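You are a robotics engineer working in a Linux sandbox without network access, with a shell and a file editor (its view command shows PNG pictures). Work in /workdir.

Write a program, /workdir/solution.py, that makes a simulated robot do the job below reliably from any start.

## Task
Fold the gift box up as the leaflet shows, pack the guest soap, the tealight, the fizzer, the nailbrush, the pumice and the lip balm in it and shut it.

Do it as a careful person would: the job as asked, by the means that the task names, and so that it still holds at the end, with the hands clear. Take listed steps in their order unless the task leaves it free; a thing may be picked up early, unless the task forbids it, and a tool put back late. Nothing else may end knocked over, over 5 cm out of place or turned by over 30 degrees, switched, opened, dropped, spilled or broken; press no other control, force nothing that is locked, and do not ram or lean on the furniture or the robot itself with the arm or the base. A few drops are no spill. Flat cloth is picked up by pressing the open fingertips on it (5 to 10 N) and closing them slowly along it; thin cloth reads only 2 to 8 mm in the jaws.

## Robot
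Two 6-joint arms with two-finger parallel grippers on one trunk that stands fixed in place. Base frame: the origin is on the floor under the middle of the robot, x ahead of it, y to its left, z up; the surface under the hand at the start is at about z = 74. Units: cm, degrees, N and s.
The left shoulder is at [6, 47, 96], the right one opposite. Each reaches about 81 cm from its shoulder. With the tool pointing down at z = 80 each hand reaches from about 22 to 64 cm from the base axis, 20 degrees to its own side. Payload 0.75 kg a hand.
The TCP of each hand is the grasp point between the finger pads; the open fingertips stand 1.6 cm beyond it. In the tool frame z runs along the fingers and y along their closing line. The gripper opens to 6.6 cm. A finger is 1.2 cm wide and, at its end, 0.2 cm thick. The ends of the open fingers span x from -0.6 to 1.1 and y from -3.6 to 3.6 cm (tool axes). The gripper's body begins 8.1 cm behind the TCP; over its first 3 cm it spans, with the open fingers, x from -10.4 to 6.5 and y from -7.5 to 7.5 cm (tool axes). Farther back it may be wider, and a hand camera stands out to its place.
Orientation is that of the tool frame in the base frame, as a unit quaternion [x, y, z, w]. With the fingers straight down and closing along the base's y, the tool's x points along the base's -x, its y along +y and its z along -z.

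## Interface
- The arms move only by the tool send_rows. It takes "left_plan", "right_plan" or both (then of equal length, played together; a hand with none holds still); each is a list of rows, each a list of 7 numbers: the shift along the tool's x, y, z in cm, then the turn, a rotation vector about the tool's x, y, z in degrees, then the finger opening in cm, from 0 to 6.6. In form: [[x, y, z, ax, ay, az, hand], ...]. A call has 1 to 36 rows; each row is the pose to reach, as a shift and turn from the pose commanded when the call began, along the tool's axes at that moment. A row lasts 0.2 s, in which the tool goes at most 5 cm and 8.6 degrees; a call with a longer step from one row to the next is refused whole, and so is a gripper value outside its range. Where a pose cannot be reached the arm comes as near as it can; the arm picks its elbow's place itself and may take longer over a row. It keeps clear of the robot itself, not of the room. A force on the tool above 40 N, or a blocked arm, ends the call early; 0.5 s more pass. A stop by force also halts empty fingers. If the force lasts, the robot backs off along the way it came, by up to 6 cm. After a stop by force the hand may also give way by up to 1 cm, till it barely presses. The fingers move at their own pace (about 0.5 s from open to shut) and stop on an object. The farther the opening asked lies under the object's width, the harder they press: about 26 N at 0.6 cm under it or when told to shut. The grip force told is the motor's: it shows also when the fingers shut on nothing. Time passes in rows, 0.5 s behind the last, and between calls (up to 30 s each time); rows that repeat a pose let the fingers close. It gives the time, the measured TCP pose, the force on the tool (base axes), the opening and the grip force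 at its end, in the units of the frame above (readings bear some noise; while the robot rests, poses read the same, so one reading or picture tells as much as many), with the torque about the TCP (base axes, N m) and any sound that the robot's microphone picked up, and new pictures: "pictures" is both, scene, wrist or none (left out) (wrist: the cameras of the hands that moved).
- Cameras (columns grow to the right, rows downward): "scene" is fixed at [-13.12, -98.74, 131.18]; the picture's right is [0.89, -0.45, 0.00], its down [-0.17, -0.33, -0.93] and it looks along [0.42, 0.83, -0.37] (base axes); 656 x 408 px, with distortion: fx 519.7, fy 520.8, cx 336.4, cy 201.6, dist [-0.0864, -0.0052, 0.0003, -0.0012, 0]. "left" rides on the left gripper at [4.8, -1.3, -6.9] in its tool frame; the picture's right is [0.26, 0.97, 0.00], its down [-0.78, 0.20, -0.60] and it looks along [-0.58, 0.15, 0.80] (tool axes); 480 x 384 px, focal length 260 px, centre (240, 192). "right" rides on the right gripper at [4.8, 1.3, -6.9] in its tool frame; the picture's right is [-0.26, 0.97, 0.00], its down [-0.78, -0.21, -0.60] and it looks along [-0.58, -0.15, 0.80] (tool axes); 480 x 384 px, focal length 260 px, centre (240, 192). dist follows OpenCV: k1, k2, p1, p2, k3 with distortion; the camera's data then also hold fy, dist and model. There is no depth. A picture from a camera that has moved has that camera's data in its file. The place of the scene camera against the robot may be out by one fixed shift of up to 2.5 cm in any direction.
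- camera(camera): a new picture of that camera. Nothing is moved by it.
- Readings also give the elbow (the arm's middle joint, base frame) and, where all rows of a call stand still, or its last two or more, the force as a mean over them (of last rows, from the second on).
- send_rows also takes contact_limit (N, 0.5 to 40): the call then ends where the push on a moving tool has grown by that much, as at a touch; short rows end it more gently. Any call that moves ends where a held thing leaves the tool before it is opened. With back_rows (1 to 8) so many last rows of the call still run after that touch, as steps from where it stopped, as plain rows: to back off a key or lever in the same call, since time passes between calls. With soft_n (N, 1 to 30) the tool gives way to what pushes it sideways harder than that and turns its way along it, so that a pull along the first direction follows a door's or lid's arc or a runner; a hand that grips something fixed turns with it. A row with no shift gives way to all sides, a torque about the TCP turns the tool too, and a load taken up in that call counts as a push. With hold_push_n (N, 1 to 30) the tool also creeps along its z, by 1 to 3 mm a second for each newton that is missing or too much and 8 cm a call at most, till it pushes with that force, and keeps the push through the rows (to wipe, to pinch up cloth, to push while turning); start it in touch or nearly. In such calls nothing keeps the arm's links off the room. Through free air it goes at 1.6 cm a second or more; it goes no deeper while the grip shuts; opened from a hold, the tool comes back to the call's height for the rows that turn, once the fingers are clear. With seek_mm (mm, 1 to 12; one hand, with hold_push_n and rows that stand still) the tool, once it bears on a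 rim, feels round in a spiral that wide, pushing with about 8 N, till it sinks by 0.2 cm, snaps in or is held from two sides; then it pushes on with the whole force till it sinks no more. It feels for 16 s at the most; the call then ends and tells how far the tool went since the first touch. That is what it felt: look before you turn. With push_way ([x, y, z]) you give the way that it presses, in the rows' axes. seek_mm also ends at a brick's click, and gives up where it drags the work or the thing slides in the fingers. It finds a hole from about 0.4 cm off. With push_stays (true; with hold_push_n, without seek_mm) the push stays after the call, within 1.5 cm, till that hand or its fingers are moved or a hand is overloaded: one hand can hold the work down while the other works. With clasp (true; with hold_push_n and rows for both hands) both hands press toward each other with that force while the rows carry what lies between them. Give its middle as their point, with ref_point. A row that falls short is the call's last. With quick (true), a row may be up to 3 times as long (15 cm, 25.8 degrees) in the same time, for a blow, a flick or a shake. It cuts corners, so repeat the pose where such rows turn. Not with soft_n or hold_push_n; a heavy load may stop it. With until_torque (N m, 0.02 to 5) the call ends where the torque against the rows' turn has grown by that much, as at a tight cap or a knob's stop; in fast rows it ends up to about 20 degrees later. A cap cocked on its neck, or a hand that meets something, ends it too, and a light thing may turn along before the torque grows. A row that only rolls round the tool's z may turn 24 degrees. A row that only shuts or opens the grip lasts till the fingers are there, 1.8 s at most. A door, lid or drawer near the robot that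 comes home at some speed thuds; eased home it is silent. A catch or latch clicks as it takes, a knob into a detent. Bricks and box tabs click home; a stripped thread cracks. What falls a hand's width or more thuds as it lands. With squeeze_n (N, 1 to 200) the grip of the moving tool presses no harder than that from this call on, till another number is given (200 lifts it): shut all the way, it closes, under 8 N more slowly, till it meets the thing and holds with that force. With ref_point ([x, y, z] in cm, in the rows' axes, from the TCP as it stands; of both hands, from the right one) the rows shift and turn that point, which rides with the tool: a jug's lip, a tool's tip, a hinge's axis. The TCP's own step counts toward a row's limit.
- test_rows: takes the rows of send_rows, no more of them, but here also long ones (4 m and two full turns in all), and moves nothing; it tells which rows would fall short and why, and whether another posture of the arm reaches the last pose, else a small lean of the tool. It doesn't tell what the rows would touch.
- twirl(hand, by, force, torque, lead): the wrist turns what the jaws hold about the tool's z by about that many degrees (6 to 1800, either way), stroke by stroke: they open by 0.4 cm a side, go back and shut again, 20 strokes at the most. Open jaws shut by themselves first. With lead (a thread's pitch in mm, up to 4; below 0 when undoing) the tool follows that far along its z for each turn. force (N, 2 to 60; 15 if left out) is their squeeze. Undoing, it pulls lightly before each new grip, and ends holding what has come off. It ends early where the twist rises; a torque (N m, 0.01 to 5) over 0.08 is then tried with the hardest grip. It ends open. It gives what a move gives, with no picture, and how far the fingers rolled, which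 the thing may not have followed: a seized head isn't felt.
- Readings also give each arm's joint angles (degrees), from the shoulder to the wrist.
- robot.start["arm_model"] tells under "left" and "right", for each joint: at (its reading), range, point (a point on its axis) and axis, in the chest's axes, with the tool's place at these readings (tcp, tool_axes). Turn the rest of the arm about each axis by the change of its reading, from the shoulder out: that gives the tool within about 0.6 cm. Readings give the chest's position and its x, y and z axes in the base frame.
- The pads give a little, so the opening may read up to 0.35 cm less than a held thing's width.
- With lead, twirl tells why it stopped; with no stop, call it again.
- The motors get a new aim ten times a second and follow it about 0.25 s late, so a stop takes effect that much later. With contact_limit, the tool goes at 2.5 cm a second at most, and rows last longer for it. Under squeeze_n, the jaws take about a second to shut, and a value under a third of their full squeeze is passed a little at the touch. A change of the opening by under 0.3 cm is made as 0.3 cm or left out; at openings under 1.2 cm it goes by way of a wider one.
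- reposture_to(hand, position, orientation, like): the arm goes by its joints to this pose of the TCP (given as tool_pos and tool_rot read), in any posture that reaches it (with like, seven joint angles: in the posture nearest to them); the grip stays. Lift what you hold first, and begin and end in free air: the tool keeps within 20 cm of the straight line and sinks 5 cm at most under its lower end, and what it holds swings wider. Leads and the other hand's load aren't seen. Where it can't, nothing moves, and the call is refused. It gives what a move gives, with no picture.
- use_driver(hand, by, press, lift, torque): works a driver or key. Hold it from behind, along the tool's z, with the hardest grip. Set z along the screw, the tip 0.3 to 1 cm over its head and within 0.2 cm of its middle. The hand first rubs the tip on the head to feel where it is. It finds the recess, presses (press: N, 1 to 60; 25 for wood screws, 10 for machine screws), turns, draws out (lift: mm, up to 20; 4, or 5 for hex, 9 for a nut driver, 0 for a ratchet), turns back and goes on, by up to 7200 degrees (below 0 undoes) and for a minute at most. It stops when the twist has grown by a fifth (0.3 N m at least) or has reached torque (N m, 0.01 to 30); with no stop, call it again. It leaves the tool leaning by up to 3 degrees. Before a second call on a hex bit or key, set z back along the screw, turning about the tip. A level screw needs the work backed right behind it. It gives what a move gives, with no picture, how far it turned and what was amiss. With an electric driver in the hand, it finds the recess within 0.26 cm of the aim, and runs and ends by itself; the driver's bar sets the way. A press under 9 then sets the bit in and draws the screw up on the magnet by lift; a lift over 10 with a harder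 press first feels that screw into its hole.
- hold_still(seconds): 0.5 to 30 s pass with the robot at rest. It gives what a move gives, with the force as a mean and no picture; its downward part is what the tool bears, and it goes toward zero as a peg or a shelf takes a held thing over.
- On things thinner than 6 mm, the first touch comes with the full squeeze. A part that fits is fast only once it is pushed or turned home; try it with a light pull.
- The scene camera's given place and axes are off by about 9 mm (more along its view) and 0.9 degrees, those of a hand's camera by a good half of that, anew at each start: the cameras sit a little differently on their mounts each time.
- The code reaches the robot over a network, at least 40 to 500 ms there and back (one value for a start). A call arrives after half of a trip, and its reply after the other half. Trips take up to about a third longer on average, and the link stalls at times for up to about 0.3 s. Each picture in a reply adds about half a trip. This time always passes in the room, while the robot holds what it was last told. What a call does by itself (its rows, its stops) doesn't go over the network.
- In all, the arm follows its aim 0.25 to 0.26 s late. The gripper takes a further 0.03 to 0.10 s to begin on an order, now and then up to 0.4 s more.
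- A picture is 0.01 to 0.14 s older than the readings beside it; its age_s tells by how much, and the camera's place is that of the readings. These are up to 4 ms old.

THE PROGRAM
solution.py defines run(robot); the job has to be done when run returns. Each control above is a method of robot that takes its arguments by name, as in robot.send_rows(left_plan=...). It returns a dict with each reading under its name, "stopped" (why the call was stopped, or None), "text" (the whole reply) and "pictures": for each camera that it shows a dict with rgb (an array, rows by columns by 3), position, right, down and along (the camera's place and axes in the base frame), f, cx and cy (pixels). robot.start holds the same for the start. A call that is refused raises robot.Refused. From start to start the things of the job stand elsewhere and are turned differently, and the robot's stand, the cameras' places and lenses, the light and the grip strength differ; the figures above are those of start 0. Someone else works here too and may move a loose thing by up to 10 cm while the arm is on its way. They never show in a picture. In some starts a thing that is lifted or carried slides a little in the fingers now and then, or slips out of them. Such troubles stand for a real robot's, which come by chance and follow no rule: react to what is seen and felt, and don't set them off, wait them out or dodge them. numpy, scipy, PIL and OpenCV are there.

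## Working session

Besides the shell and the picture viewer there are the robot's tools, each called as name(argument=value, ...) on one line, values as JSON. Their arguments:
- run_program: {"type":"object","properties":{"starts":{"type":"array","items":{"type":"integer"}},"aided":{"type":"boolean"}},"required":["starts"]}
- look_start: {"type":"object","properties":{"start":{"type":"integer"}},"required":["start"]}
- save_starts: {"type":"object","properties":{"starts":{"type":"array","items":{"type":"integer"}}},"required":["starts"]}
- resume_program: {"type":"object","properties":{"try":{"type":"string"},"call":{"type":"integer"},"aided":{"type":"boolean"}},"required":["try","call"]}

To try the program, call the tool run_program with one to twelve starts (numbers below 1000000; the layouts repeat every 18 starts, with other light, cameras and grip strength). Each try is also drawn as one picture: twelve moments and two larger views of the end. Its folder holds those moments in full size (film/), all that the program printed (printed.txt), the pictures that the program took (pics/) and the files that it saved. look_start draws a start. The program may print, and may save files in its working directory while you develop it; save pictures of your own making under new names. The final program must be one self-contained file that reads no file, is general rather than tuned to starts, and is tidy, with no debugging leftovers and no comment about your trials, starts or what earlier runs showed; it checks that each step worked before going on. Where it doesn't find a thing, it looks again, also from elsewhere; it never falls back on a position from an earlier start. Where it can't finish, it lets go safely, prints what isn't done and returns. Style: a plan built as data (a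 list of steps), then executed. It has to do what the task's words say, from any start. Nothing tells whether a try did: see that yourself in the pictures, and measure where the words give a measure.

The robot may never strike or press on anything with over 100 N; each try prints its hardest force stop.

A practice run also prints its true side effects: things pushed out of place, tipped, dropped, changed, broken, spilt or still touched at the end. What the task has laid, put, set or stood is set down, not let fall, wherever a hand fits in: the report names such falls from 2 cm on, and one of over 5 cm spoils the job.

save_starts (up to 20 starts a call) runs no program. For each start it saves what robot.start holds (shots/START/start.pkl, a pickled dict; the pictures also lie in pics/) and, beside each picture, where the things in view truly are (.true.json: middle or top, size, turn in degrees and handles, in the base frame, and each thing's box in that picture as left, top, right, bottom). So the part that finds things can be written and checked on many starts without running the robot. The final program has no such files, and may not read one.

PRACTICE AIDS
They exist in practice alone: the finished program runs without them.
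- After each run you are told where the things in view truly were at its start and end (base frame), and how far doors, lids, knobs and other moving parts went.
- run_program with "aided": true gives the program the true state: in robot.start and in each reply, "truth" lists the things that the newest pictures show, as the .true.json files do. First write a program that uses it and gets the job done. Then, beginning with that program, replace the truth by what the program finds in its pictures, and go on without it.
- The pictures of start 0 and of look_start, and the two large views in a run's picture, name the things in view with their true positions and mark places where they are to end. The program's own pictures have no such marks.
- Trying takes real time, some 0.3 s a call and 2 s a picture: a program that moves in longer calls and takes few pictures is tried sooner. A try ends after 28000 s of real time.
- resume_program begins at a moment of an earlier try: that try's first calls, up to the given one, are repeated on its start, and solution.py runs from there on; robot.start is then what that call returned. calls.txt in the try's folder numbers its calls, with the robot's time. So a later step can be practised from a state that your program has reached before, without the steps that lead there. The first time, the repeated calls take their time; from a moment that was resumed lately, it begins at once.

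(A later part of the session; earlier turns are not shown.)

```bash
cd /workdir && cat src/a_geom.py src/b_arm.py src/c_hands.py
```

```text
from contextlib import suppress
from functools import cache, cached_property
from itertools import product, zip_longest
from typing import Callable, NamedTuple

import numpy as np
import cv2
from scipy.ndimage import map_coordinates, median_filter
from scipy.spatial.distance import cdist
from scipy.spatial.transform import Rotation

TABLE = 74.0
UP = np.array([0.0, 0.0, 1.0])


class Failed(Exception):
    """A step could not be done."""


# ---------------------------------------------------------------- geometry

def vec(*parts):
    return np.array(parts, float)


def unit(v):
    v = np.asarray(v, float)
    return v / np.linalg.norm(v)


def cos(angle):
    return np.cos(np.radians(angle))


def sin(angle):
    return np.sin(np.radians(angle))


def heading(v):
    return float(np.degrees(np.arctan2(v[1], v[0])))


def wrap(angle):
    return (angle + 180.0) % 360.0 - 180.0


def rot_x(a):
    c, s = cos(a), sin(a)
    return np.array([[1, 0, 0], [0, c, -s], [0, s, c]])


def rot_y(a):
    c, s = cos(a), sin(a)
    return np.array([[c, 0, s], [0, 1, 0], [-s, 0, c]])


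def rot_z(a):
    c, s = cos(a), sin(a)
    return np.array([[c, -s, 0], [s, c, 0], [0, 0, 1]])


def turn(v):
    """The matrix of a rotation vector in degrees."""
    x, y, z = v
    angle = (x * x + y * y + z * z) ** 0.5
    if angle < 1e-9:
        return np.eye(3)
    k = np.array([[0, -z, y], [z, 0, -x], [-y, x, 0]]) / angle
    return np.eye(3) + sin(angle) * k + (1 - cos(angle)) * (k @ k)


def turn_vector(rot):
    return Rotation.from_matrix(rot).as_rotvec(degrees=True)


def tool_axes(along, back):
    """The tool's axes from the way its fingers point and the side that its camera is on."""
    z = unit(along)
    x = unit(back - z * (back @ z))
    return np.column_stack([x, np.cross(z, x), z])


def leaning(azimuth, lean, roll):
    """Fingers that point down but for a lean toward an azimuth; at no roll the camera is under them."""
    return rot_z(azimuth) @ rot_y(180 - lean) @ rot_z(roll)


def solve(residuals, guess, mean, spread, noise, reach, rounds=3):
    """Gauss-Newton with a prior, in which residuals beyond reach count less. Gives values and covariance."""
    x = np.array(guess, float)
    for _ in range(rounds):
        r = residuals(x)
        jac = np.column_stack([(residuals(x + step) - r) / 1e-3 for step in np.diag(spread * 1e-3)])
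        weight = 1 / (1 + (r / reach) ** 2) / noise ** 2
        normal = jac.T @ (jac * weight[:, None]) + np.eye(len(x))
        x = x - spread * np.linalg.solve(normal, jac.T @ (weight * r) + (x - mean) / spread)
    return x, np.linalg.inv(normal) * np.outer(spread, spread)


# ---------------------------------------------------------------- the arms

UPPER_ARM = vec(6, 0, 30)
FOREARM = 30.0
WRIST_TO_TCP = 20.0
TIP = vec(0.4, 0, 1.6)
WIDE_OPEN = 6.6
JOINT_RANGE = np.array([[-170, 170], [-100, 68], [19, 172], [-168, 168], [10, 120], [-168, 168]])
JOINT_FRICTION = vec(0.27, 0.74, 0.48, 0.25, 0.13, 0.35)
JOINT_SAG = vec(0, 1.6, 0.53, 0.48, 0.3, 0)
JOINT_GIVE = vec(0.85, 0.25, 0.15, 0.5, 0.25, 1.0)
# Joint offsets, shift and tilt of the shoulder, shift and turn of the camera on its mount.
CALIBRATION_SPREAD = vec(1.5, 1.5, 1.5, 4, 3, 4, 0.8, 0.8, 0.8, 0.5, 0.5, 0.5, 0.5, 0.6, 0.4, 0.4, 0.4)


class Arm:
    """An arm's kinematics, its calibration and what it was last told. Poses are those of the fingertips."""

    def __init__(self, name, reply):
        self.name = name
        self.sign = 1 if name == "right" else -1
        self.shoulder = vec(6, -47 * self.sign, 96)
        self.calibration = np.zeros(len(CALIBRATION_SPREAD))
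        self.opening = WIDE_OPEN
        self.steady = False
        self.read(reply)
        self.take_up()

    def read(self, reply):
        self.joints = np.array(reply[self.name + "_joint angles"], float)[[0, 1, 3, 4, 5, 6]]
        self.gap = float(reply[self.name + "_opening"])
        self.force = np.array(reply[self.name + "_wrist_force"], float)

    def take_up(self):
        """Go on from the readings, where the command is not known."""
        self.aim = self.joints.copy()
        self.drag = np.zeros(6)
        self.command = self.nominal(self.joints - self.sag(self.joints))[:2]
        self.known = False

    def nominal(self, q):
        """TCP, tool axes, elbow and wrist of the ideal arm."""
        upper = rot_z(self.sign * q[0]) @ rot_y(q[1])
        elbow = self.shoulder + upper @ UPPER_ARM
        fore = upper @ rot_y(q[2])
        wrist = elbow + FOREARM * fore[:, 2]
        rot = fore @ rot_z(self.sign * q[3]) @ rot_y(q[4]) @ rot_z(self.sign * q[5])
        return wrist + WRIST_TO_TCP * rot[:, 2], rot, elbow, wrist

    def pose(self, q=None, calibration=None):
        """Where the fingertips truly are at these readings."""
        c = self.calibration if calibration is None else calibration
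        tcp, rot, _, _ = self.nominal((self.joints if q is None else q) + c[:6])
        tilt = turn((c[9], c[10], 0))
        return self.shoulder + c[6:9] + tilt @ (tcp + rot @ TIP - self.shoulder), tilt @ rot

    @property
    def goal(self):
        return self.pose(self.aim)

    def mount(self, calibration=None):
        """The camera's place and axes, from the fingertips."""
        c = self.calibration if calibration is None else calibration
        s = self.sign
        axes = np.array([[-0.2565 * s, -0.775, -0.5775], [0.9665, -0.2058 * s, -0.1531 * s], [0, -0.5975, 0.8019]])
        return vec(4.8, 1.3 * s, -6.9) - TIP + c[11:14], turn(c[14:17]) @ axes

    def camera(self, q, calibration=None):
        tip, rot = self.pose(q, calibration)
        place, axes = self.mount(calibration)
        return tip + rot @ place, rot @ axes

    def reach(self, tips, rots):
        """The readings at which the fingertips have these poses, and how far inside its range each lies."""
        c = self.calibration
        tilt = turn((c[9], c[10], 0))
        rots = tilt.T @ np.asarray(rots)
        wrist = (np.asarray(tips) - self.shoulder - c[6:9]) @ tilt - rots @ (TIP + WRIST_TO_TCP * UP)
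        upper = np.linalg.norm(UPPER_ARM)
        crank = np.arctan2(UPPER_ARM[0], UPPER_ARM[2])
        stretch = (np.sum(wrist ** 2, -1) - upper ** 2 - FOREARM ** 2) / (2 * upper * FOREARM)
        bend = np.arccos(np.clip(stretch, -1, 1))
        azimuth = np.arctan2(wrist[..., 1], wrist[..., 0])
        rise = (np.arctan2(np.hypot(wrist[..., 0], wrist[..., 1]), wrist[..., 2])
                - np.arctan2(FOREARM * np.sin(bend), upper + FOREARM * np.cos(bend)))
        ca, sa, cp, sp = np.cos(azimuth), np.sin(azimuth), np.cos(rise + bend), np.sin(rise + bend)
        fore = np.stack([np.stack([ca * cp, sa * cp, -sp], -1), np.stack([-sa, ca, 0 * ca], -1),
                         np.stack([ca * sp, sa * sp, cp], -1)], -2)
        m = fore @ rots
        q = np.degrees(np.stack([self.sign * azimuth, rise - crank, bend + crank,
                                 self.sign * np.arctan2(m[..., 1, 2], m[..., 0, 2]),
                                 np.arccos(np.clip(m[..., 2, 2], -1, 1)),
                                 self.sign * np.arctan2(m[..., 2, 1], -m[..., 2, 0])], -1)) - c[:6]
        margin = np.minimum(q - JOINT_RANGE[:, 0], JOINT_RANGE[:, 1] - q).min(-1)
        return q, margin - 100 * np.maximum(stretch - 1, 0)

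    def sag(self, q):
        """How far the weight of the arm turns each joint past its command."""
        _, rot, elbow, wrist = self.nominal(q)
        base = rot_z(self.sign * q[0])
        fore = base @ rot_y(q[1] + q[2])
        hand = 9 * rot[:, 2]

        def moment(axis, lever):
            return lever[0] * axis[1] - lever[1] * axis[0]

        beyond_elbow = 1.3 * (wrist - elbow) + 0.9 * hand
        return JOINT_SAG * vec(0, moment(base[:, 1], 2.1 * (elbow - self.shoulder) + beyond_elbow) / 100,
                               moment(base[:, 1], beyond_elbow) / 50,
                               self.sign * moment(fore[:, 2], hand) / 9,
                               moment((fore @ rot_z(self.sign * q[3]))[:, 1], hand) / 9, 0)

    def pressing(self, tip, rot, force):
        """The pose to aim at so that the soft arm bears on what it touches here with this force."""
        q = self.reach(tip, rot)[0]
        return self.pose(q + self.give(q) @ force)

    def give(self, q):
        """How far each joint yields to a newton along each axis at the fingertips."""
        levers = np.array([self.pose(q + step)[0] for step in 0.01 * np.eye(6)]) - self.pose(q)[0]
        return JOINT_GIVE[:, None] * levers / np.radians(0.01) / 100

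    def order(self, q):
        """Aim at these readings: the command makes up for sag and for friction the way each joint turns."""
        if not self.steady:
            self.drag = np.clip(self.drag + (q - self.aim) / (0.3 * JOINT_FRICTION), -1, 1)
        self.aim = q
        self.command = self.nominal(q - self.sag(q) + JOINT_FRICTION * self.drag)[:2]
        return self.command


HAND_CORNERS = np.array([(x, y, z) for x, y in ((-10.8, 2.5), (-10.8, -2.5), (6.1, 2.5), (6.1, -2.5), (-2, 7.5), (2, 7.5),
                                                (-2, -7.5), (2, -7.5)) for z in (-9.7, -13)] + [(0, 3.5, 0), (0, -3.5, 0)])


def between(a, b, count):
    """Poses from just after a up to b, along a straight line."""
    spin = turn_vector(a[1].T @ b[1])
    return [(a[0] + (b[0] - a[0]) * t, a[1] @ turn(spin * t)) for t in np.arange(1, count + 1) / count]


class Hands:
    """Plays paths of both arms as rows and keeps the last reply."""

    def __init__(self, robot):
        self.robot = robot
        self.reply = robot.start
        self.clicks = 0
        self.left, self.right = self.arms = [Arm(name, robot.start) for name in ("left", "right")]

    def other(self, arm):
        return self.left if arm is self.right else self.right

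    def take(self, reply):
        self.reply = reply
        self.clicks += reply["text"].count("click")
        for arm in self.arms:
            arm.read(reply)

    def anchor(self, arm):
        """Make the arm's command known by giving it outright; the hand has to be in free air."""
        if arm.known:
            return
        tcp, rot = arm.order(arm.aim)
        like = np.insert(arm.aim, 2, 0)
        self.take(self.robot.reposture_to(hand=arm.name, position=tcp.tolist(), like=like.tolist(),
                                          orientation=Rotation.from_matrix(rot).as_quat().tolist()))
        arm.known = True

    def line(self, arm, poses, speed, start=None):
        """Rows (readings, opening) through poses (tip, axes[, opening]) at a speed in cm a second."""
        rows = []
        last, opening = (arm.goal, arm.opening) if start is None else (arm.pose(start[0]), start[1])
        for pose in poses:
            count = int(np.ceil(max(np.linalg.norm(pose[0] - last[0]) / min(0.2 * speed, 2.5),
                                    np.linalg.norm(turn_vector(last[1].T @ pose[1])) / 5, 1) - 1e-6))
            steps = between(last, pose, count)
            q, margin = arm.reach([s[0] for s in steps], [s[1] for s in steps])
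            if margin.min() < -4:
                raise Failed("the %s arm can't reach %s" % (arm.name, np.round(pose[0], 1)))
            openings = np.linspace(opening, pose[2] if len(pose) > 2 else opening, count + 1)[1:]
            rows += zip(q, openings)
            last, opening = pose, openings[-1]
        return rows

    def swing(self, arm, q, opening, start=None, above=TABLE + 7):
        """Rows that take the joints evenly to these readings, with the shoulder raised to stay above a height."""
        begin = arm.aim if start is None else start[0]

        def lowest(joints):
            tip, rot = arm.pose(joints)
            return tip[2] + (HAND_CORNERS @ rot[2]).min()

        def course(t, lift):
            return begin + (q - begin) * t - vec(0, lift * np.sin(np.pi * t), 0, 0, 0, 0)

        times = np.linspace(0, 1, 9)
        above = min(above, lowest(begin), lowest(q)) - 0.1
        lift = next((k for k in range(0, 30, 2) if all(lowest(course(t, k)) > above for t in times)), 30)
        poses = [arm.nominal(course(t, lift))[:2] for t in times]
        pace = max(max(np.linalg.norm(b[0] - a[0]) / 4.5, np.linalg.norm(turn_vector(a[1].T @ b[1])) / 13)
                   for a, b in zip(poses, poses[1:]))
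        count = int(np.ceil(max(8 * pace, np.abs(q - begin).max() / 14, 1)))
        return [(course(t, lift), opening) for t in np.arange(1, count + 1) / count]

    def follow(self, arm, course, opening):
        """Rows along a course of joint readings, as few as the pace allows."""
        poses = [arm.nominal(q)[:2] for q in course]
        pace = max(max(np.linalg.norm(b[0] - a[0]) / 4.5, np.linalg.norm(turn_vector(a[1].T @ b[1])) / 13)
                   for a, b in zip(poses, poses[1:]))
        count = int(np.ceil(max((len(course) - 1) * pace, np.abs(course[-1] - course[0]).max() / 14, 1)))
        times, known = np.arange(1, count + 1) / count, np.linspace(0, 1, len(course))
        return [(np.array([np.interp(t, known, joint) for joint in np.transpose(course)]), opening) for t in times]

    def play(self, plans, rest=0, **options):
        """Play the rows of one or both arms together; rest adds still rows. Says whether all were played."""
        plans = {arm: rows for arm, rows in plans.items() if rows}
        if not plans:
            return True
        length = max(map(len, plans.values())) + rest
        plans = {arm: rows + rows[-1:] * (length - len(rows)) for arm, rows in plans.items()}
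        pictures = options.pop("pictures", None)
        for first in range(0, length, 36):
            call = dict(options)
            if pictures and first + 36 >= length:
                call["pictures"] = pictures
            for arm, rows in plans.items():
                last = tcp, rot = arm.command
                call[arm.name + "_plan"] = plan = []
                for q, opening in rows[first:first + 36]:
                    now = arm.order(q)
                    if (np.linalg.norm(now[0] - last[0]) > 4.9
                            or np.linalg.norm(turn_vector(last[1].T @ now[1])) > 8.4):
                        call["quick"] = True
                    plan.append([*map(float, rot.T @ (now[0] - tcp)), *map(float, turn_vector(rot.T @ now[1])),
                                 float(np.clip(opening, 0, WIDE_OPEN))])
                    last, arm.opening = now, opening
            self.take(self.robot.send_rows(**call))
            if self.reply["stopped"] or "out of reach" in self.reply["text"]:
                for arm in self.arms if self.reply["stopped"] else plans:
                    arm.take_up()
                return False
        return True

    def move(self, arm, poses, speed=8.0, **options):
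        return self.play({arm: self.line(arm, poses, speed)}, **options)

    def view(self, arm):
        """What the arm's camera sees now."""
        picture = self.reply.get("pictures", {}).get(arm.name)
        if picture is None:
            picture = self.robot.camera(camera=arm.name)["pictures"][arm.name]
        return View(picture, arm)
```

```bash
cd /workdir && cat src/d_box.py src/e_view.py src/f_track.py
```

```text
# ---------------------------------------------------------------- the box

CARD = 0.3


class Panel:
    """A piece of the flat blank in the box's own axes, x across the box and y toward the lid.
    The first two corners are the ends of the crease that joins it to its parent."""

    def __init__(self, parent, *corners):
        self.parent = parent
        self.corners = np.array([(x, y, CARD / 2) for x, y in corners])
        self.crease = self.corners[:2].mean(0)
        along = np.abs(unit(self.corners[1] - self.corners[0]))
        out = unit((self.corners[2] - self.crease) * (1 - along))
        self.axes = np.column_stack([out, along, UP])
        self.length, self.half, _ = ((self.corners - self.crease) @ self.axes).max(0)

    def edges(self):
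        """The ends of each edge and the way out of the panel there."""
        for a, b in zip(self.corners, np.roll(self.corners, -1, 0)):
            normal = unit(np.cross(b - a, UP))
            yield a, b, normal * np.sign(normal @ (a - self.corners.mean(0)))


def whole(parent, *corners):
    """A panel across the box's middle, from its corners on one side."""
    first, *others = corners
    return Panel(parent, (-first[0], first[1]), *corners, *((-x, y) for x, y in reversed(others)))


def pair(name, parent, *corners):
    """A panel on each side of the box, from its corners on the right."""
    return {side + " " + name: Panel(parent.replace("its", side), *((sign * x, y) for x, y in corners))
            for side, sign in (("right", 1), ("left", -1))}


PANELS = {"base": whole(None, (9.15, -7.4), (9.15, 7.42)),
          "front wall": whole("base", (9.15, -7.4), (9.15, -12.11)),
          "wall top": whole("front wall", (8.82, -12.11), (8.8, -12.77)),
          "inner wall": whole("wall top", (8.8, -12.77), (8.64, -17.4)),
          **pair("tab", "inner wall", (3.4, -17.4), (6.4, -17.4), (6.4, -17.7), (3.4, -17.7)),
          **pair("side", "base", (9.15, -7.07), (9.15, 7.07), (13.89, 7.07), (13.89, -7.07)),
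          **pair("front ear", "its side", (9.35, -7.07), (13.7, -7.07), (13.7, -11), (12.8, -12.99), (9.35, -12.99)),
          **pair("back ear", "its side", (9.35, 7.07), (13.7, 7.07), (13.7, 10.4), (12.7, 12.35), (9.35, 12.35)),
          "back wall": whole("base", (9.15, 7.42), (9.15, 12.11)),
          "lid": whole("back wall", (8.72, 12.11), (8.72, 25.9)),
          **pair("wing", "lid", (8.72, 12.4), (8.72, 25.22), (12.62, 23.62), (12.62, 16.85), (11.65, 15.03),
                 (10.68, 13.72), (9.6, 12.87)),
          "flap": whole("lid", (8.2, 25.9), (7.12, 29.8))}


def family(panel):
    """A panel and all that hang on it."""
    return [panel] + [name for child in PANELS if PANELS[child].parent == panel for name in family(child)]


def rolled(wall, fold):
    """The angles of the front's three creases, when its inner half is folded so far over."""
    top = min(max(fold / 2, fold - 14), 90)
    return {"front wall": wall, "wall top": top, "inner wall": fold - top}


class Box:
    """Where the box lies (x, y and turn) and how far each crease is bent."""

    def __init__(self, place, angles=None):
        self.place = np.array(place, float)
        self.angles = dict.fromkeys(PANELS, 0.0) | (angles or {})
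        self.carried = {"base": (vec(place[0], place[1], TABLE), rot_z(place[2]))}

    def bent(self, angles):
        return Box(self.place, self.angles | angles)

    def at(self, place):
        return Box(place, self.angles)

    def point(self, x, y, z=0.0):
        return self.carried["base"][0] + self.way(x, y, z)

    def way(self, x, y, z=0.0):
        return self.carried["base"][1] @ (x, y, z)

    def carry(self, name):
        """The shift and turn that take a panel's points on the flat blank to where they are now."""
        if name not in self.carried:
            panel = PANELS[name]
            shift, rot = self.carry(panel.parent)
            bend = turn(self.angles[name] * vec(panel.axes[1, 0], -panel.axes[0, 0], 0))
            self.carried[name] = shift + rot @ (panel.crease - bend @ panel.crease), rot @ bend
        return self.carried[name]

    def frame(self, name):
        """The middle of a panel's crease, and its axes: out from the crease, along it, and off its inner face."""
        shift, rot = self.carry(name)
        return shift + rot @ PANELS[name].crease, rot @ PANELS[name].axes

    def on(self, name, out, along=0.0, off=0.0):
        crease, axes = self.frame(name)
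        return crease + axes @ (out, along, off)

    def corners(self, name):
        shift, rot = self.carry(name)
        return shift + PANELS[name].corners @ rot.T

    def blocks(self, without=()):
        """The panels as blocks: middle, axes and half size."""
        return [(self.on(name, panel.length / 2), self.frame(name)[1], vec(panel.length / 2, panel.half, CARD / 2))
                for name, panel in PANELS.items() if name not in without and "tab" not in name]


# ---------------------------------------------------------------- the hands' shape and what is in their way

ROBOT_BODY = [(vec(0, 0, 76), np.eye(3), vec(19.7, 70, 9)), (vec(0, 0, 100), np.eye(3), vec(12, 35, 40))]


def finger_points(opening):
    """Points on the edges of the fingers, from the middle of the fingertips, and the room that each wants."""
    points = [(x, side * (opening / 2 + y), -d, 0.09 * d - 0.12)
              for side in (1, -1) for d in (0, 0.6, 1.2, 1.9, 2.7, 3.6, 4.6, 5.7, 7)
              for x in (-0.47 - 0.35 * d, 0.47 + 0.21 * d) for y in (0, min(0.26 + 0.41 * d, 2.2))]
    return np.array(points)


def hand_balls(opening):
    """Balls that fill the hand: middle and radius. The first eight are the fingers."""
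    fingers = [(-0.07 * d, side * (opening / 2 + 0.6 * r), -d, r) for d, r in ((1, 0.8), (3, 1.4), (5.5, 2), (8, 2.2))
               for side in (1, -1)]
    rail = [(-0.4, y, -11.2, 2.3) for y in (-5.6, -2.8, 0, 2.8, 5.6)]
    return np.array(fingers + rail + [(-8.4, 0, -11, 3), (-4.5, 0, -12.5, 2.5), (4.4, 0, -9.3, 2.6),
                                      (0, 0, -14.5, 3.7), (0, 0, -18, 3.5), (0, 0, -21.6, 3.5)])


def placed(shape, tips, rots):
    """A shape's points at one or many poses of the fingertips."""
    return np.asarray(tips)[..., None, :] + shape[:, :3] @ np.swapaxes(rots, -1, -2)


def distance(points, blocks):
    """How far each point is from the nearest block."""
    flat = points.reshape(-1, 3)
    nearest = np.full(len(flat), np.inf)
    for middle, axes, half in blocks:
        x, y, z = np.abs(axes.T @ flat.T - (middle @ axes)[:, None]) - half[:, None]
        outside = np.sqrt(np.maximum(x, 0) ** 2 + np.maximum(y, 0) ** 2 + np.maximum(z, 0) ** 2)
        nearest = np.minimum(nearest, outside + np.minimum(np.maximum(np.maximum(x, y), z), 0))
    return nearest.reshape(points.shape[:-1])


def room(tips, rots, opening, blocks, for_fingers=None):
    """The room that the hand has at each pose: that of its fingers beyond what they want, and that of its body."""
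    fingers, body = finger_points(opening), hand_balls(opening)[8:]
    points, balls = placed(fingers, tips, rots), placed(body, tips, rots)
    fine = np.minimum(distance(points, blocks if for_fingers is None else for_fingers), points[..., 2] - TABLE)
    rough = np.minimum(distance(balls, blocks + ROBOT_BODY), balls[..., 2] - TABLE)
    return (fine - fingers[:, 3]).min(-1), (rough - body[:, 3]).min(-1)


def apart(tips, rots, opening, other):
    """The gap between a hand at each pose and the other arm's hand as it stands."""
    mine, theirs = hand_balls(opening), hand_balls(other.opening)
    gaps = cdist(placed(mine, tips, rots).reshape(-1, 3), placed(theirs, *other.pose())) - theirs[:, 3]
    return (gaps.min(1).reshape(len(tips), -1) - mine[:, 3]).min(1)


# ---------------------------------------------------------------- pictures

GRID_CORNER = vec(-10, -75)
GRID_SIZE = 130, 150


class View:
    """A picture with its camera, and which of its pixels are card and which are robot."""

    def __init__(self, picture, arm=None):
        self.arm = arm
        self.rgb = np.asarray(picture["rgb"])
        self.focal = vec(picture["f"], picture.get("fy", picture["f"]))
        self.centre = vec(picture["cx"], picture["cy"])
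        self.dist = picture.get("dist")
        colour = self.rgb.astype(np.float32)
        self.chroma = (colour[..., 1] + colour[..., 2]) / 2 - colour[..., 0]
        self.value = colour.max(2)
        self.teal = np.clip(2 * self.chroma / (self.value + 8), 0, 1)
        self.card = self.teal > 0.5
        dark = cv2.morphologyEx(((self.value < 78) & ~self.card).astype(np.uint8), cv2.MORPH_OPEN, np.ones((7, 7)))
        if arm is None:
            self.camera = (np.array(picture["position"], float),
                           np.column_stack([picture[k] for k in ("right", "down", "along")]))
        else:
            self.joints = arm.joints.copy()
            self.camera = arm.camera(self.joints)
            for side, finger in zip((1, -1), np.split(finger_points(arm.gap)[:, :3], 2)):
                finger[:, 1] -= 0.11 * side * finger[:, 2]
                hull = cv2.convexHull(np.clip(self.project(finger, arm.mount()), -9999, 9999).astype(np.int32))
                cv2.fillConvexPoly(dark, hull, 1)
        self.hidden = (cv2.dilate(dark, np.ones((7, 7))) > 0).astype(np.float32)
        self.evidence = np.where(self.card, np.float32(1), self.hidden - 1)

    @cached_property
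    def cuts(self):
        """How much each pixel speaks for a cut edge of card, which shows as a thin brown line with dark flutes."""
        red, _, blue = np.log(cv2.GaussianBlur(self.rgb.astype(np.float32), (0, 0), 0.6) + 10).transpose(2, 0, 1)
        brown = cv2.morphologyEx(red - blue, cv2.MORPH_TOPHAT, np.ones((7, 7))) / 0.3 - 0.3
        fluted = cv2.morphologyEx(red, cv2.MORPH_BLACKHAT, np.ones((7, 7))) / 0.5 - 0.3
        line = np.clip(np.maximum(brown, 0) + np.maximum(fluted, 0), 0, 1) * (red - blue > 0.05)
        return (5 * cv2.GaussianBlur(line, (0, 0), 1) - 0.5 - self.teal) * (1 - self.hidden)

    def project(self, points, camera=None):
        place, axes = camera or self.camera
        local = (points - place) @ axes
        flat = local[..., :2] / np.maximum(local[..., 2:], 1e-2)
        if self.dist is not None:
            r2 = np.minimum(np.sum(flat ** 2, -1, keepdims=True), 1.5)
            flat = flat * (1 + self.dist[0] * r2 + self.dist[1] * r2 ** 2)
        return self.centre + self.focal * flat

    def rays(self, pixels, camera=None):
        flat = (pixels - self.centre) / self.focal
        return np.concatenate([flat, np.ones(flat.shape[:-1] + (1,))], -1) @ (camera or self.camera)[1].T

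    def lookup(self, image, pixels, outside=0.0):
        return map_coordinates(np.asarray(image, np.float32), [pixels[..., 1] - 0.5, pixels[..., 0] - 0.5],
                               order=1, cval=outside)

    def fitness(self, point):
        """How well the picture shows what lies round a point: in full, from near and from above."""
        pixels = self.project(point + vec(*product((-2.5, 0, 2.5), (-2.5, 0, 2.5), (1,))))
        way = self.camera[0] - point
        return np.mean(self.lookup(self.hidden, pixels, 1.0) < 0.1) ** 3 * way[2] ** 2 / np.linalg.norm(way) ** 3

    def across(self, points, outward, along, camera=None):
        """The pixels of edge points and the picture's directions square to the edge and out of it."""
        pixels = self.project(points, camera)
        tangent = self.project(points + 0.02 * along, camera) - pixels
        normal = np.column_stack([tangent[:, 1], -tangent[:, 0]])
        normal /= np.linalg.norm(normal, axis=1, keepdims=True) + 1e-9
        side = np.sum(normal * (self.project(points + 0.02 * outward, camera) - pixels), 1)
        return pixels, normal * np.where(side < 0, -1, 1)[:, None]

    def card_edges(self, pixels, normals, window):
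        """Where the card ends along each normal, nearest to the pixel: which were found, and their offsets."""
        steps = np.arange(-window - 3, window + 3.01, 0.5)
        ray = pixels[:, None] + normals[:, None] * steps[None, :, None]
        card = self.lookup(self.card, ray) >= 0.5
        free = self.lookup(self.hidden, ray, 1.0) < 0.1
        edge = card[:, 6:-7] & ~card[:, 7:-6] & card[:, :-13] & ~card[:, 12:-1] & free[:, 12:-1] & free[:, 7:-6]
        nearest = np.where(edge, np.abs(steps[6:-7]), 1e3).argmin(1)
        profile = np.take_along_axis(self.lookup(self.chroma, ray), nearest[:, None] + np.arange(13), 1)
        share = np.clip(profile / np.maximum(profile[:, :2].mean(1, keepdims=True), 1), 0, 1)
        return edge.any(1), steps[nearest] - 0.25 + 0.5 * share.sum(1)

    def card_map(self):
        """The table from above, a cell a centimetre: 1 where the view shows card, -1 where it shows none."""
        x, y = np.meshgrid(*(np.arange(n) for n in GRID_SIZE), indexing="ij")
        pixels = self.project(np.dstack([x + GRID_CORNER[0], y + GRID_CORNER[1], np.full(x.shape, TABLE)]))
        return self.lookup(self.evidence, pixels)


def match_box(evidence, box, eye, shift, spin):
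    """The place, within a shift and a spin of its own, where the box as seen from an eye best covers a card map."""
    best = -np.inf, None
    for angle in box.place[2] + np.arange(-spin, spin + 0.1, 3):
        mask = np.zeros((65, 65), np.uint8)
        turned = box.at((*box.place[:2], angle))
        for name in PANELS:
            sight = turned.corners(name) - eye
            shadow = eye + sight * (TABLE - eye[2]) / np.minimum(sight[:, 2:], -1)
            cells = (shadow[:, :2] - box.place[:2] + 32)[:, ::-1]
            cv2.fillConvexPoly(mask, np.round(cells * 16).astype(np.int32), 255, cv2.LINE_AA, 4)
        score = cv2.matchTemplate(evidence, cv2.erode(mask, np.ones((2, 2))) / np.float32(255), cv2.TM_CCORR)
        x, y = np.meshgrid(*(np.arange(n) + 31.5 + c for n, c in zip(score.shape, GRID_CORNER)), indexing="ij")
        away = np.hypot(x - box.place[0], y - box.place[1]) / shift
        score = np.where(away > 1, -np.inf, score - 4 * away ** 2 - 4 * ((angle - box.place[2]) / spin) ** 2)
        k = np.unravel_index(score.argmax(), score.shape)
        if score[k] > best[0]:
            best = score[k], vec(x[k], y[k], wrap(angle))
    return best[1]


LOOKS = np.array([leaning(azimuth, lean, roll) for lean in (8, 22, 36, 50) for azimuth in range(0, 360, 30)
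                  for roll in range(-180, 180, 20)])


def in_sight(places, axes, targets):
    """Which targets a hand's camera at each of some poses sees past its open fingers."""
    local = (targets - places[:, None]) @ axes
    u, v = np.moveaxis(local[..., :2] / np.maximum(local[..., 2:], 1e-2), -1, 0)
    return (np.abs(u) < 0.85) & (v > -0.68) & (v < np.where(np.abs(u) < 0.25, 0.6, -0.28))


def vantages(arm, other, targets, blocks, ranges):
    """Free postures from which an arm's camera looks down at some targets, its places, and the targets it sees."""
    place, axes = arm.mount()
    sight = np.concatenate([LOOKS @ axes @ unit((0, v, 1)) for v in (-0.45, 0.0)])
    steep = sight[:, 2] < -0.8
    rots = np.concatenate([np.concatenate([LOOKS, LOOKS])[steep]] * len(ranges))
    eyes = np.concatenate([targets.mean(0) - sight[steep] * reach for reach in ranges])
    tips = eyes - rots @ place
    q, margin = arm.reach(tips, rots)
    fit = np.flatnonzero((margin > 8) & (np.abs(q[:, 3]) < 80))
    if len(fit):
        fit = fit[np.min([*room(tips[fit], rots[fit], WIDE_OPEN, blocks),
                          apart(tips[fit], rots[fit], WIDE_OPEN, other) - 1], 0) > 3]
    seen = in_sight(eyes[fit], rots[fit] @ axes, targets)
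    ways = targets - eyes[fit, None]
    balls = hand_balls(other.opening)
    for middle, radius in zip(placed(balls, *other.pose()), balls[:, 3]):
        offset = (middle - eyes[fit])[:, None]
        share = np.clip(np.sum(offset * ways, -1) / np.sum(ways ** 2, -1), 0, 1)
        seen &= np.linalg.norm(offset - share[..., None] * ways, axis=-1) > radius + 0.5
    return q[fit], eyes[fit], seen


# ---------------------------------------------------------------- following the box in pictures

def is_cut(name, a, b):
    """Whether a panel's edge between two corners is a cut and no crease."""
    creases = [other.crease for other in PANELS.values() if other.parent == name] + [PANELS[name].crease]
    return not any(np.linalg.norm(np.cross(c - a, unit(b - a))) < 0.01 and np.linalg.norm(c - (a + b) / 2) < 1
                   for c in creases)


def edge_samples():
    """Points on the edges of both faces of each panel, the ways out and along there, the panel's number, and
    whether the edge is a cut."""
    samples = [(a + (b - a) * t + face * UP, normal, unit(b - a), (k, is_cut(name, a, b), 0))
               for k, (name, panel) in enumerate(PANELS.items()) for a, b, normal in panel.edges()
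               for count in [int(np.linalg.norm(b - a) / 0.6)] for t in (np.arange(count) + 0.5) / max(count, 1)
               for face in (CARD / 2, -CARD / 2)]
    points, outward, along, kind = np.array(samples).transpose(1, 0, 2)
    return points, outward, along, kind[:, 0].astype(int), kind[:, 1] > 0


def panel_planes():
    """Nine planes round each panel: their normals, a point on each, and whether it is a cut edge."""
    planes = []
    for name, panel in PANELS.items():
        own = [(normal, a, is_cut(name, a, b)) for a, b, normal in panel.edges()]
        own += [(face * UP, panel.crease + face * UP * CARD / 2, False) for face in (1, -1)]
        planes.append(own + own[-1:] * (9 - len(own)))
    return [np.array([[plane[k] for plane in own] for own in planes]) for k in range(3)]


EDGE_POINTS, EDGE_OUTWARD, EDGE_ALONG, EDGE_OWNER, EDGE_CUT = edge_samples()
PLANE_NORMALS, PLANE_POINTS, PLANE_CUT = panel_planes()
STATES = [[rolled(wall, fold) for wall in range(0, 71, 5) for fold in range(0, 131, 10)] + [rolled(89, 179)],
          [{"back wall": wall, "lid": lid} for wall in range(0, 91, 3) for lid in range(-4, 97, 4)],
          *([{name: angle} for angle in range(-60 if "ear" in name else 0, 125, 2)]
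            for name in PANELS if name.endswith(("side", "ear", "wing", "flap")))]


def edges_of(names):
    return np.flatnonzero(np.isin(EDGE_OWNER, [list(PANELS).index(name) for name in names]))


def edge_points(box, chosen):
    """Some edge samples in the base frame, and their panels' turns."""
    shifts, rots = (np.array(part)[EDGE_OWNER[chosen]] for part in zip(*map(box.carry, PANELS)))
    return shifts + np.einsum("nij,nj->ni", rots, EDGE_POINTS[chosen]), rots


def shoot(box, eye, rays):
    """How many of its lengths each ray goes till it meets the box, and whether it meets a printed face."""
    shifts, rots = map(np.array, zip(*map(box.carry, PANELS)))
    normals = np.einsum("pij,pkj->kpi", rots, PLANE_NORMALS)
    ahead = np.sum(normals * (shifts + np.einsum("pij,pkj->kpi", rots, PLANE_POINTS) - eye), -1)
    rate = normals @ rays.T
    meet = ahead[..., None] / np.where(np.abs(rate) < 1e-9, 1e-9, rate)
    entering = np.where(rate < 0, meet, -np.inf)
    enter = entering.max(0)
    depth = np.where((enter < np.where(rate < 0, np.inf, meet).min(0)) & (enter > 0), enter, np.inf)
    first = depth.argmin(0)
    plane = entering[:, first, np.arange(len(rays))].argmax(0)
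    return depth.min(0), np.isfinite(depth.min(0)) & ~PLANE_CUT[first, plane]


def outline(view, box, chosen, camera):
    """Those edge samples at which the picture should show a printed face end: numbers, pixels and ways out."""
    points, rots = edge_points(box, chosen)
    outward, along = (np.einsum("nij,nj->ni", rots, ways[chosen]) for ways in (EDGE_OUTWARD, EDGE_ALONG))
    pixels, normals = view.across(points, outward, along, camera)
    keep = np.all([view.lookup(view.hidden, pixels + k * normals, 1.0) < 0.1 for k in (-3, 3)], 0)
    keep[keep] = shoot(box, camera[0], points[keep] - camera[0])[0] > 0.995
    chosen, pixels, normals = chosen[keep], pixels[keep], normals[keep]
    inner, outer = (shoot(box, camera[0], view.rays(pixels + k * normals, camera))[1] for k in (-0.7, 0.7))
    keep = inner != outer
    return chosen[keep], pixels[keep], (normals * np.where(inner, 1, -1)[:, None])[keep]


def face_ends(view, pixels, normals, window):
    """How sharply a printed face ends near each pixel, and how far along the normal."""
    steps = np.arange(-window - 1.5, window + 1.51, 0.5)
    ray = pixels[:, None] + normals[:, None] * steps[None, :, None]
    level = np.mean([view.lookup(view.teal, ray + k * (normals[:, None, ::-1] * (1, -1))) for k in (-2, 0, 2)], 0)
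    fall = (level[:, :-4] - level[:, 4:]) * (view.lookup(view.hidden, ray[:, 2:-2], 1.0) < 0.1)
    peak = 1 + (np.minimum(fall, 0.45) + 0.05 * fall - 0.15 * np.abs(steps[2:-2]) / window)[:, 1:-1].argmax(1)
    near = np.clip(peak[:, None] + np.arange(-3, 4), 0, fall.shape[1] - 1)
    weight = np.maximum(np.take_along_axis(fall, near, 1), 1e-3) ** 2
    return np.sqrt(weight.max(1)), np.sum(weight * steps[2 + near], 1) / weight.sum(1)


def agreement(view, box, shown, moving):
    """How well a picture bears out the area that some panels cover and the cut edges of the moving ones, in pixels."""
    mask = np.zeros(view.card.shape, np.uint8)
    for name in shown:
        corners = np.clip(view.project(box.corners(name)) - 0.5, -2000, 2000)
        cv2.fillConvexPoly(mask, np.round(corners * 8).astype(np.int32), 1, cv2.LINE_8, 3)
    chosen = edges_of(moving)[::2]
    chosen = chosen[EDGE_CUT[chosen]]
    points, rots = edge_points(box, chosen)
    points, sight = points - rots[:, :, 2] * CARD / 2, view.camera[0] - points
    facing = np.einsum("nij,nj,ni->n", rots, EDGE_OUTWARD[chosen], sight) / np.linalg.norm(sight, axis=1) ** 3
    areas = 0.6 * CARD * view.focal[0] ** 2 * np.maximum(facing, 0)
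    areas *= shoot(box, view.camera[0], points - view.camera[0])[0] > 0.995
    return np.sum(view.evidence[mask > 0]) + areas @ view.lookup(view.cuts, view.project(points))


def scan(view, box, doubts, states):
    """Of some states of a few creases, the one within their doubts that a picture bears out best by far, or none."""
    creases = list(states[0])
    lost = {name for crease, doubt in doubts.items() if doubt > 12 and crease not in creases for name in family(crease)}
    shown = [name for name in PANELS if name not in lost]
    moving = [name for name in family(creases[0]) if name not in lost]
    states = [state for state in states if all(abs(state[name] - box.angles[name]) <= doubts[name] + 2 for name in creases)]
    if not (moving and states):
        return {}
    boxes = [box.bent(state) for state in states]
    scores = np.array([agreement(view, bent, shown, moving) for bent in boxes])
    ends = np.array([[bent.on(name, PANELS[name].length) for name in creases] for bent in boxes])
    rivals = np.linalg.norm(ends - ends[scores.argmax()], axis=-1).max(1) > 1.1 * len(creases)
    return states[scores.argmax()] if scores.max() > scores[rivals].max(initial=-np.inf) + 30 else {}


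def refine(view, box, doubts, shift, windows):
    """Fit the place and the creases that are in doubt by a few degrees to a picture.
    Gives the box, the doubts that are left and the share of its outline that fits."""
    lost = {name for crease, doubt in doubts.items() if doubt > 12 for name in family(crease)}
    free = [name for name, doubt in doubts.items() if doubt > 0 and name not in lost]
    chosen = edges_of([name for name in PANELS if name not in lost])
    pivot = box.point(0, 0)

    def state(x):
        tilt = turn((x[4], x[5], 0))
        return (Box(x[:3], box.angles | dict(zip(free, x[6:]))),
                (pivot + tilt @ (view.camera[0] - pivot) + x[3] * UP, tilt @ view.camera[1]))

    x = mean = vec(*box.place, 0, 0, 0, *(box.angles[name] for name in free))
    spread = vec(shift, shift, 3 * shift, 0.2, 0.5, 0.5, *(doubts[name] for name in free))
    for window in windows:
        seen, pixels, normals = outline(view, state(x)[0], chosen, state(x)[1])
        sharp, offset = face_ends(view, pixels, normals, window)
        found = sharp > 0.25
        if found.sum() < 12:
            return box, doubts, 0.0
        target = (pixels + normals * offset[:, None])[found]

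        def miss(values):
            now, camera = state(values)
            return np.sum((view.project(edge_points(now, seen[found])[0], camera) - target) * normals[found], 1)

        x, covariance = solve(miss, x, mean, spread, 2.5, max(window / 4, 1), 2)
    left = dict(zip(free, np.sqrt(np.diag(covariance))[6:]))
    return state(x)[0], doubts | left, np.sum(np.abs(miss(x)) < 1.3) / max(len(seen), 30)


def track(view, box, doubts, shift):
    """Fit the box to a picture, from a place that may be out by a shift and creases that are in doubt.
    Gives the box, the doubts that are left and the share of its outline that fits."""
    box, doubts = refine(view, box, doubts, shift, (18, 12, 7, 4))[0], dict(doubts)
    for states in STATES:
        if max(doubts[name] for name in states[0]) > 12:
            angles = scan(view, box, doubts, states)
            box, doubts = box.bent(angles), doubts | dict.fromkeys(angles, 4.5)
    return refine(view, box, doubts, shift, (8, 5, 3, 3))
```

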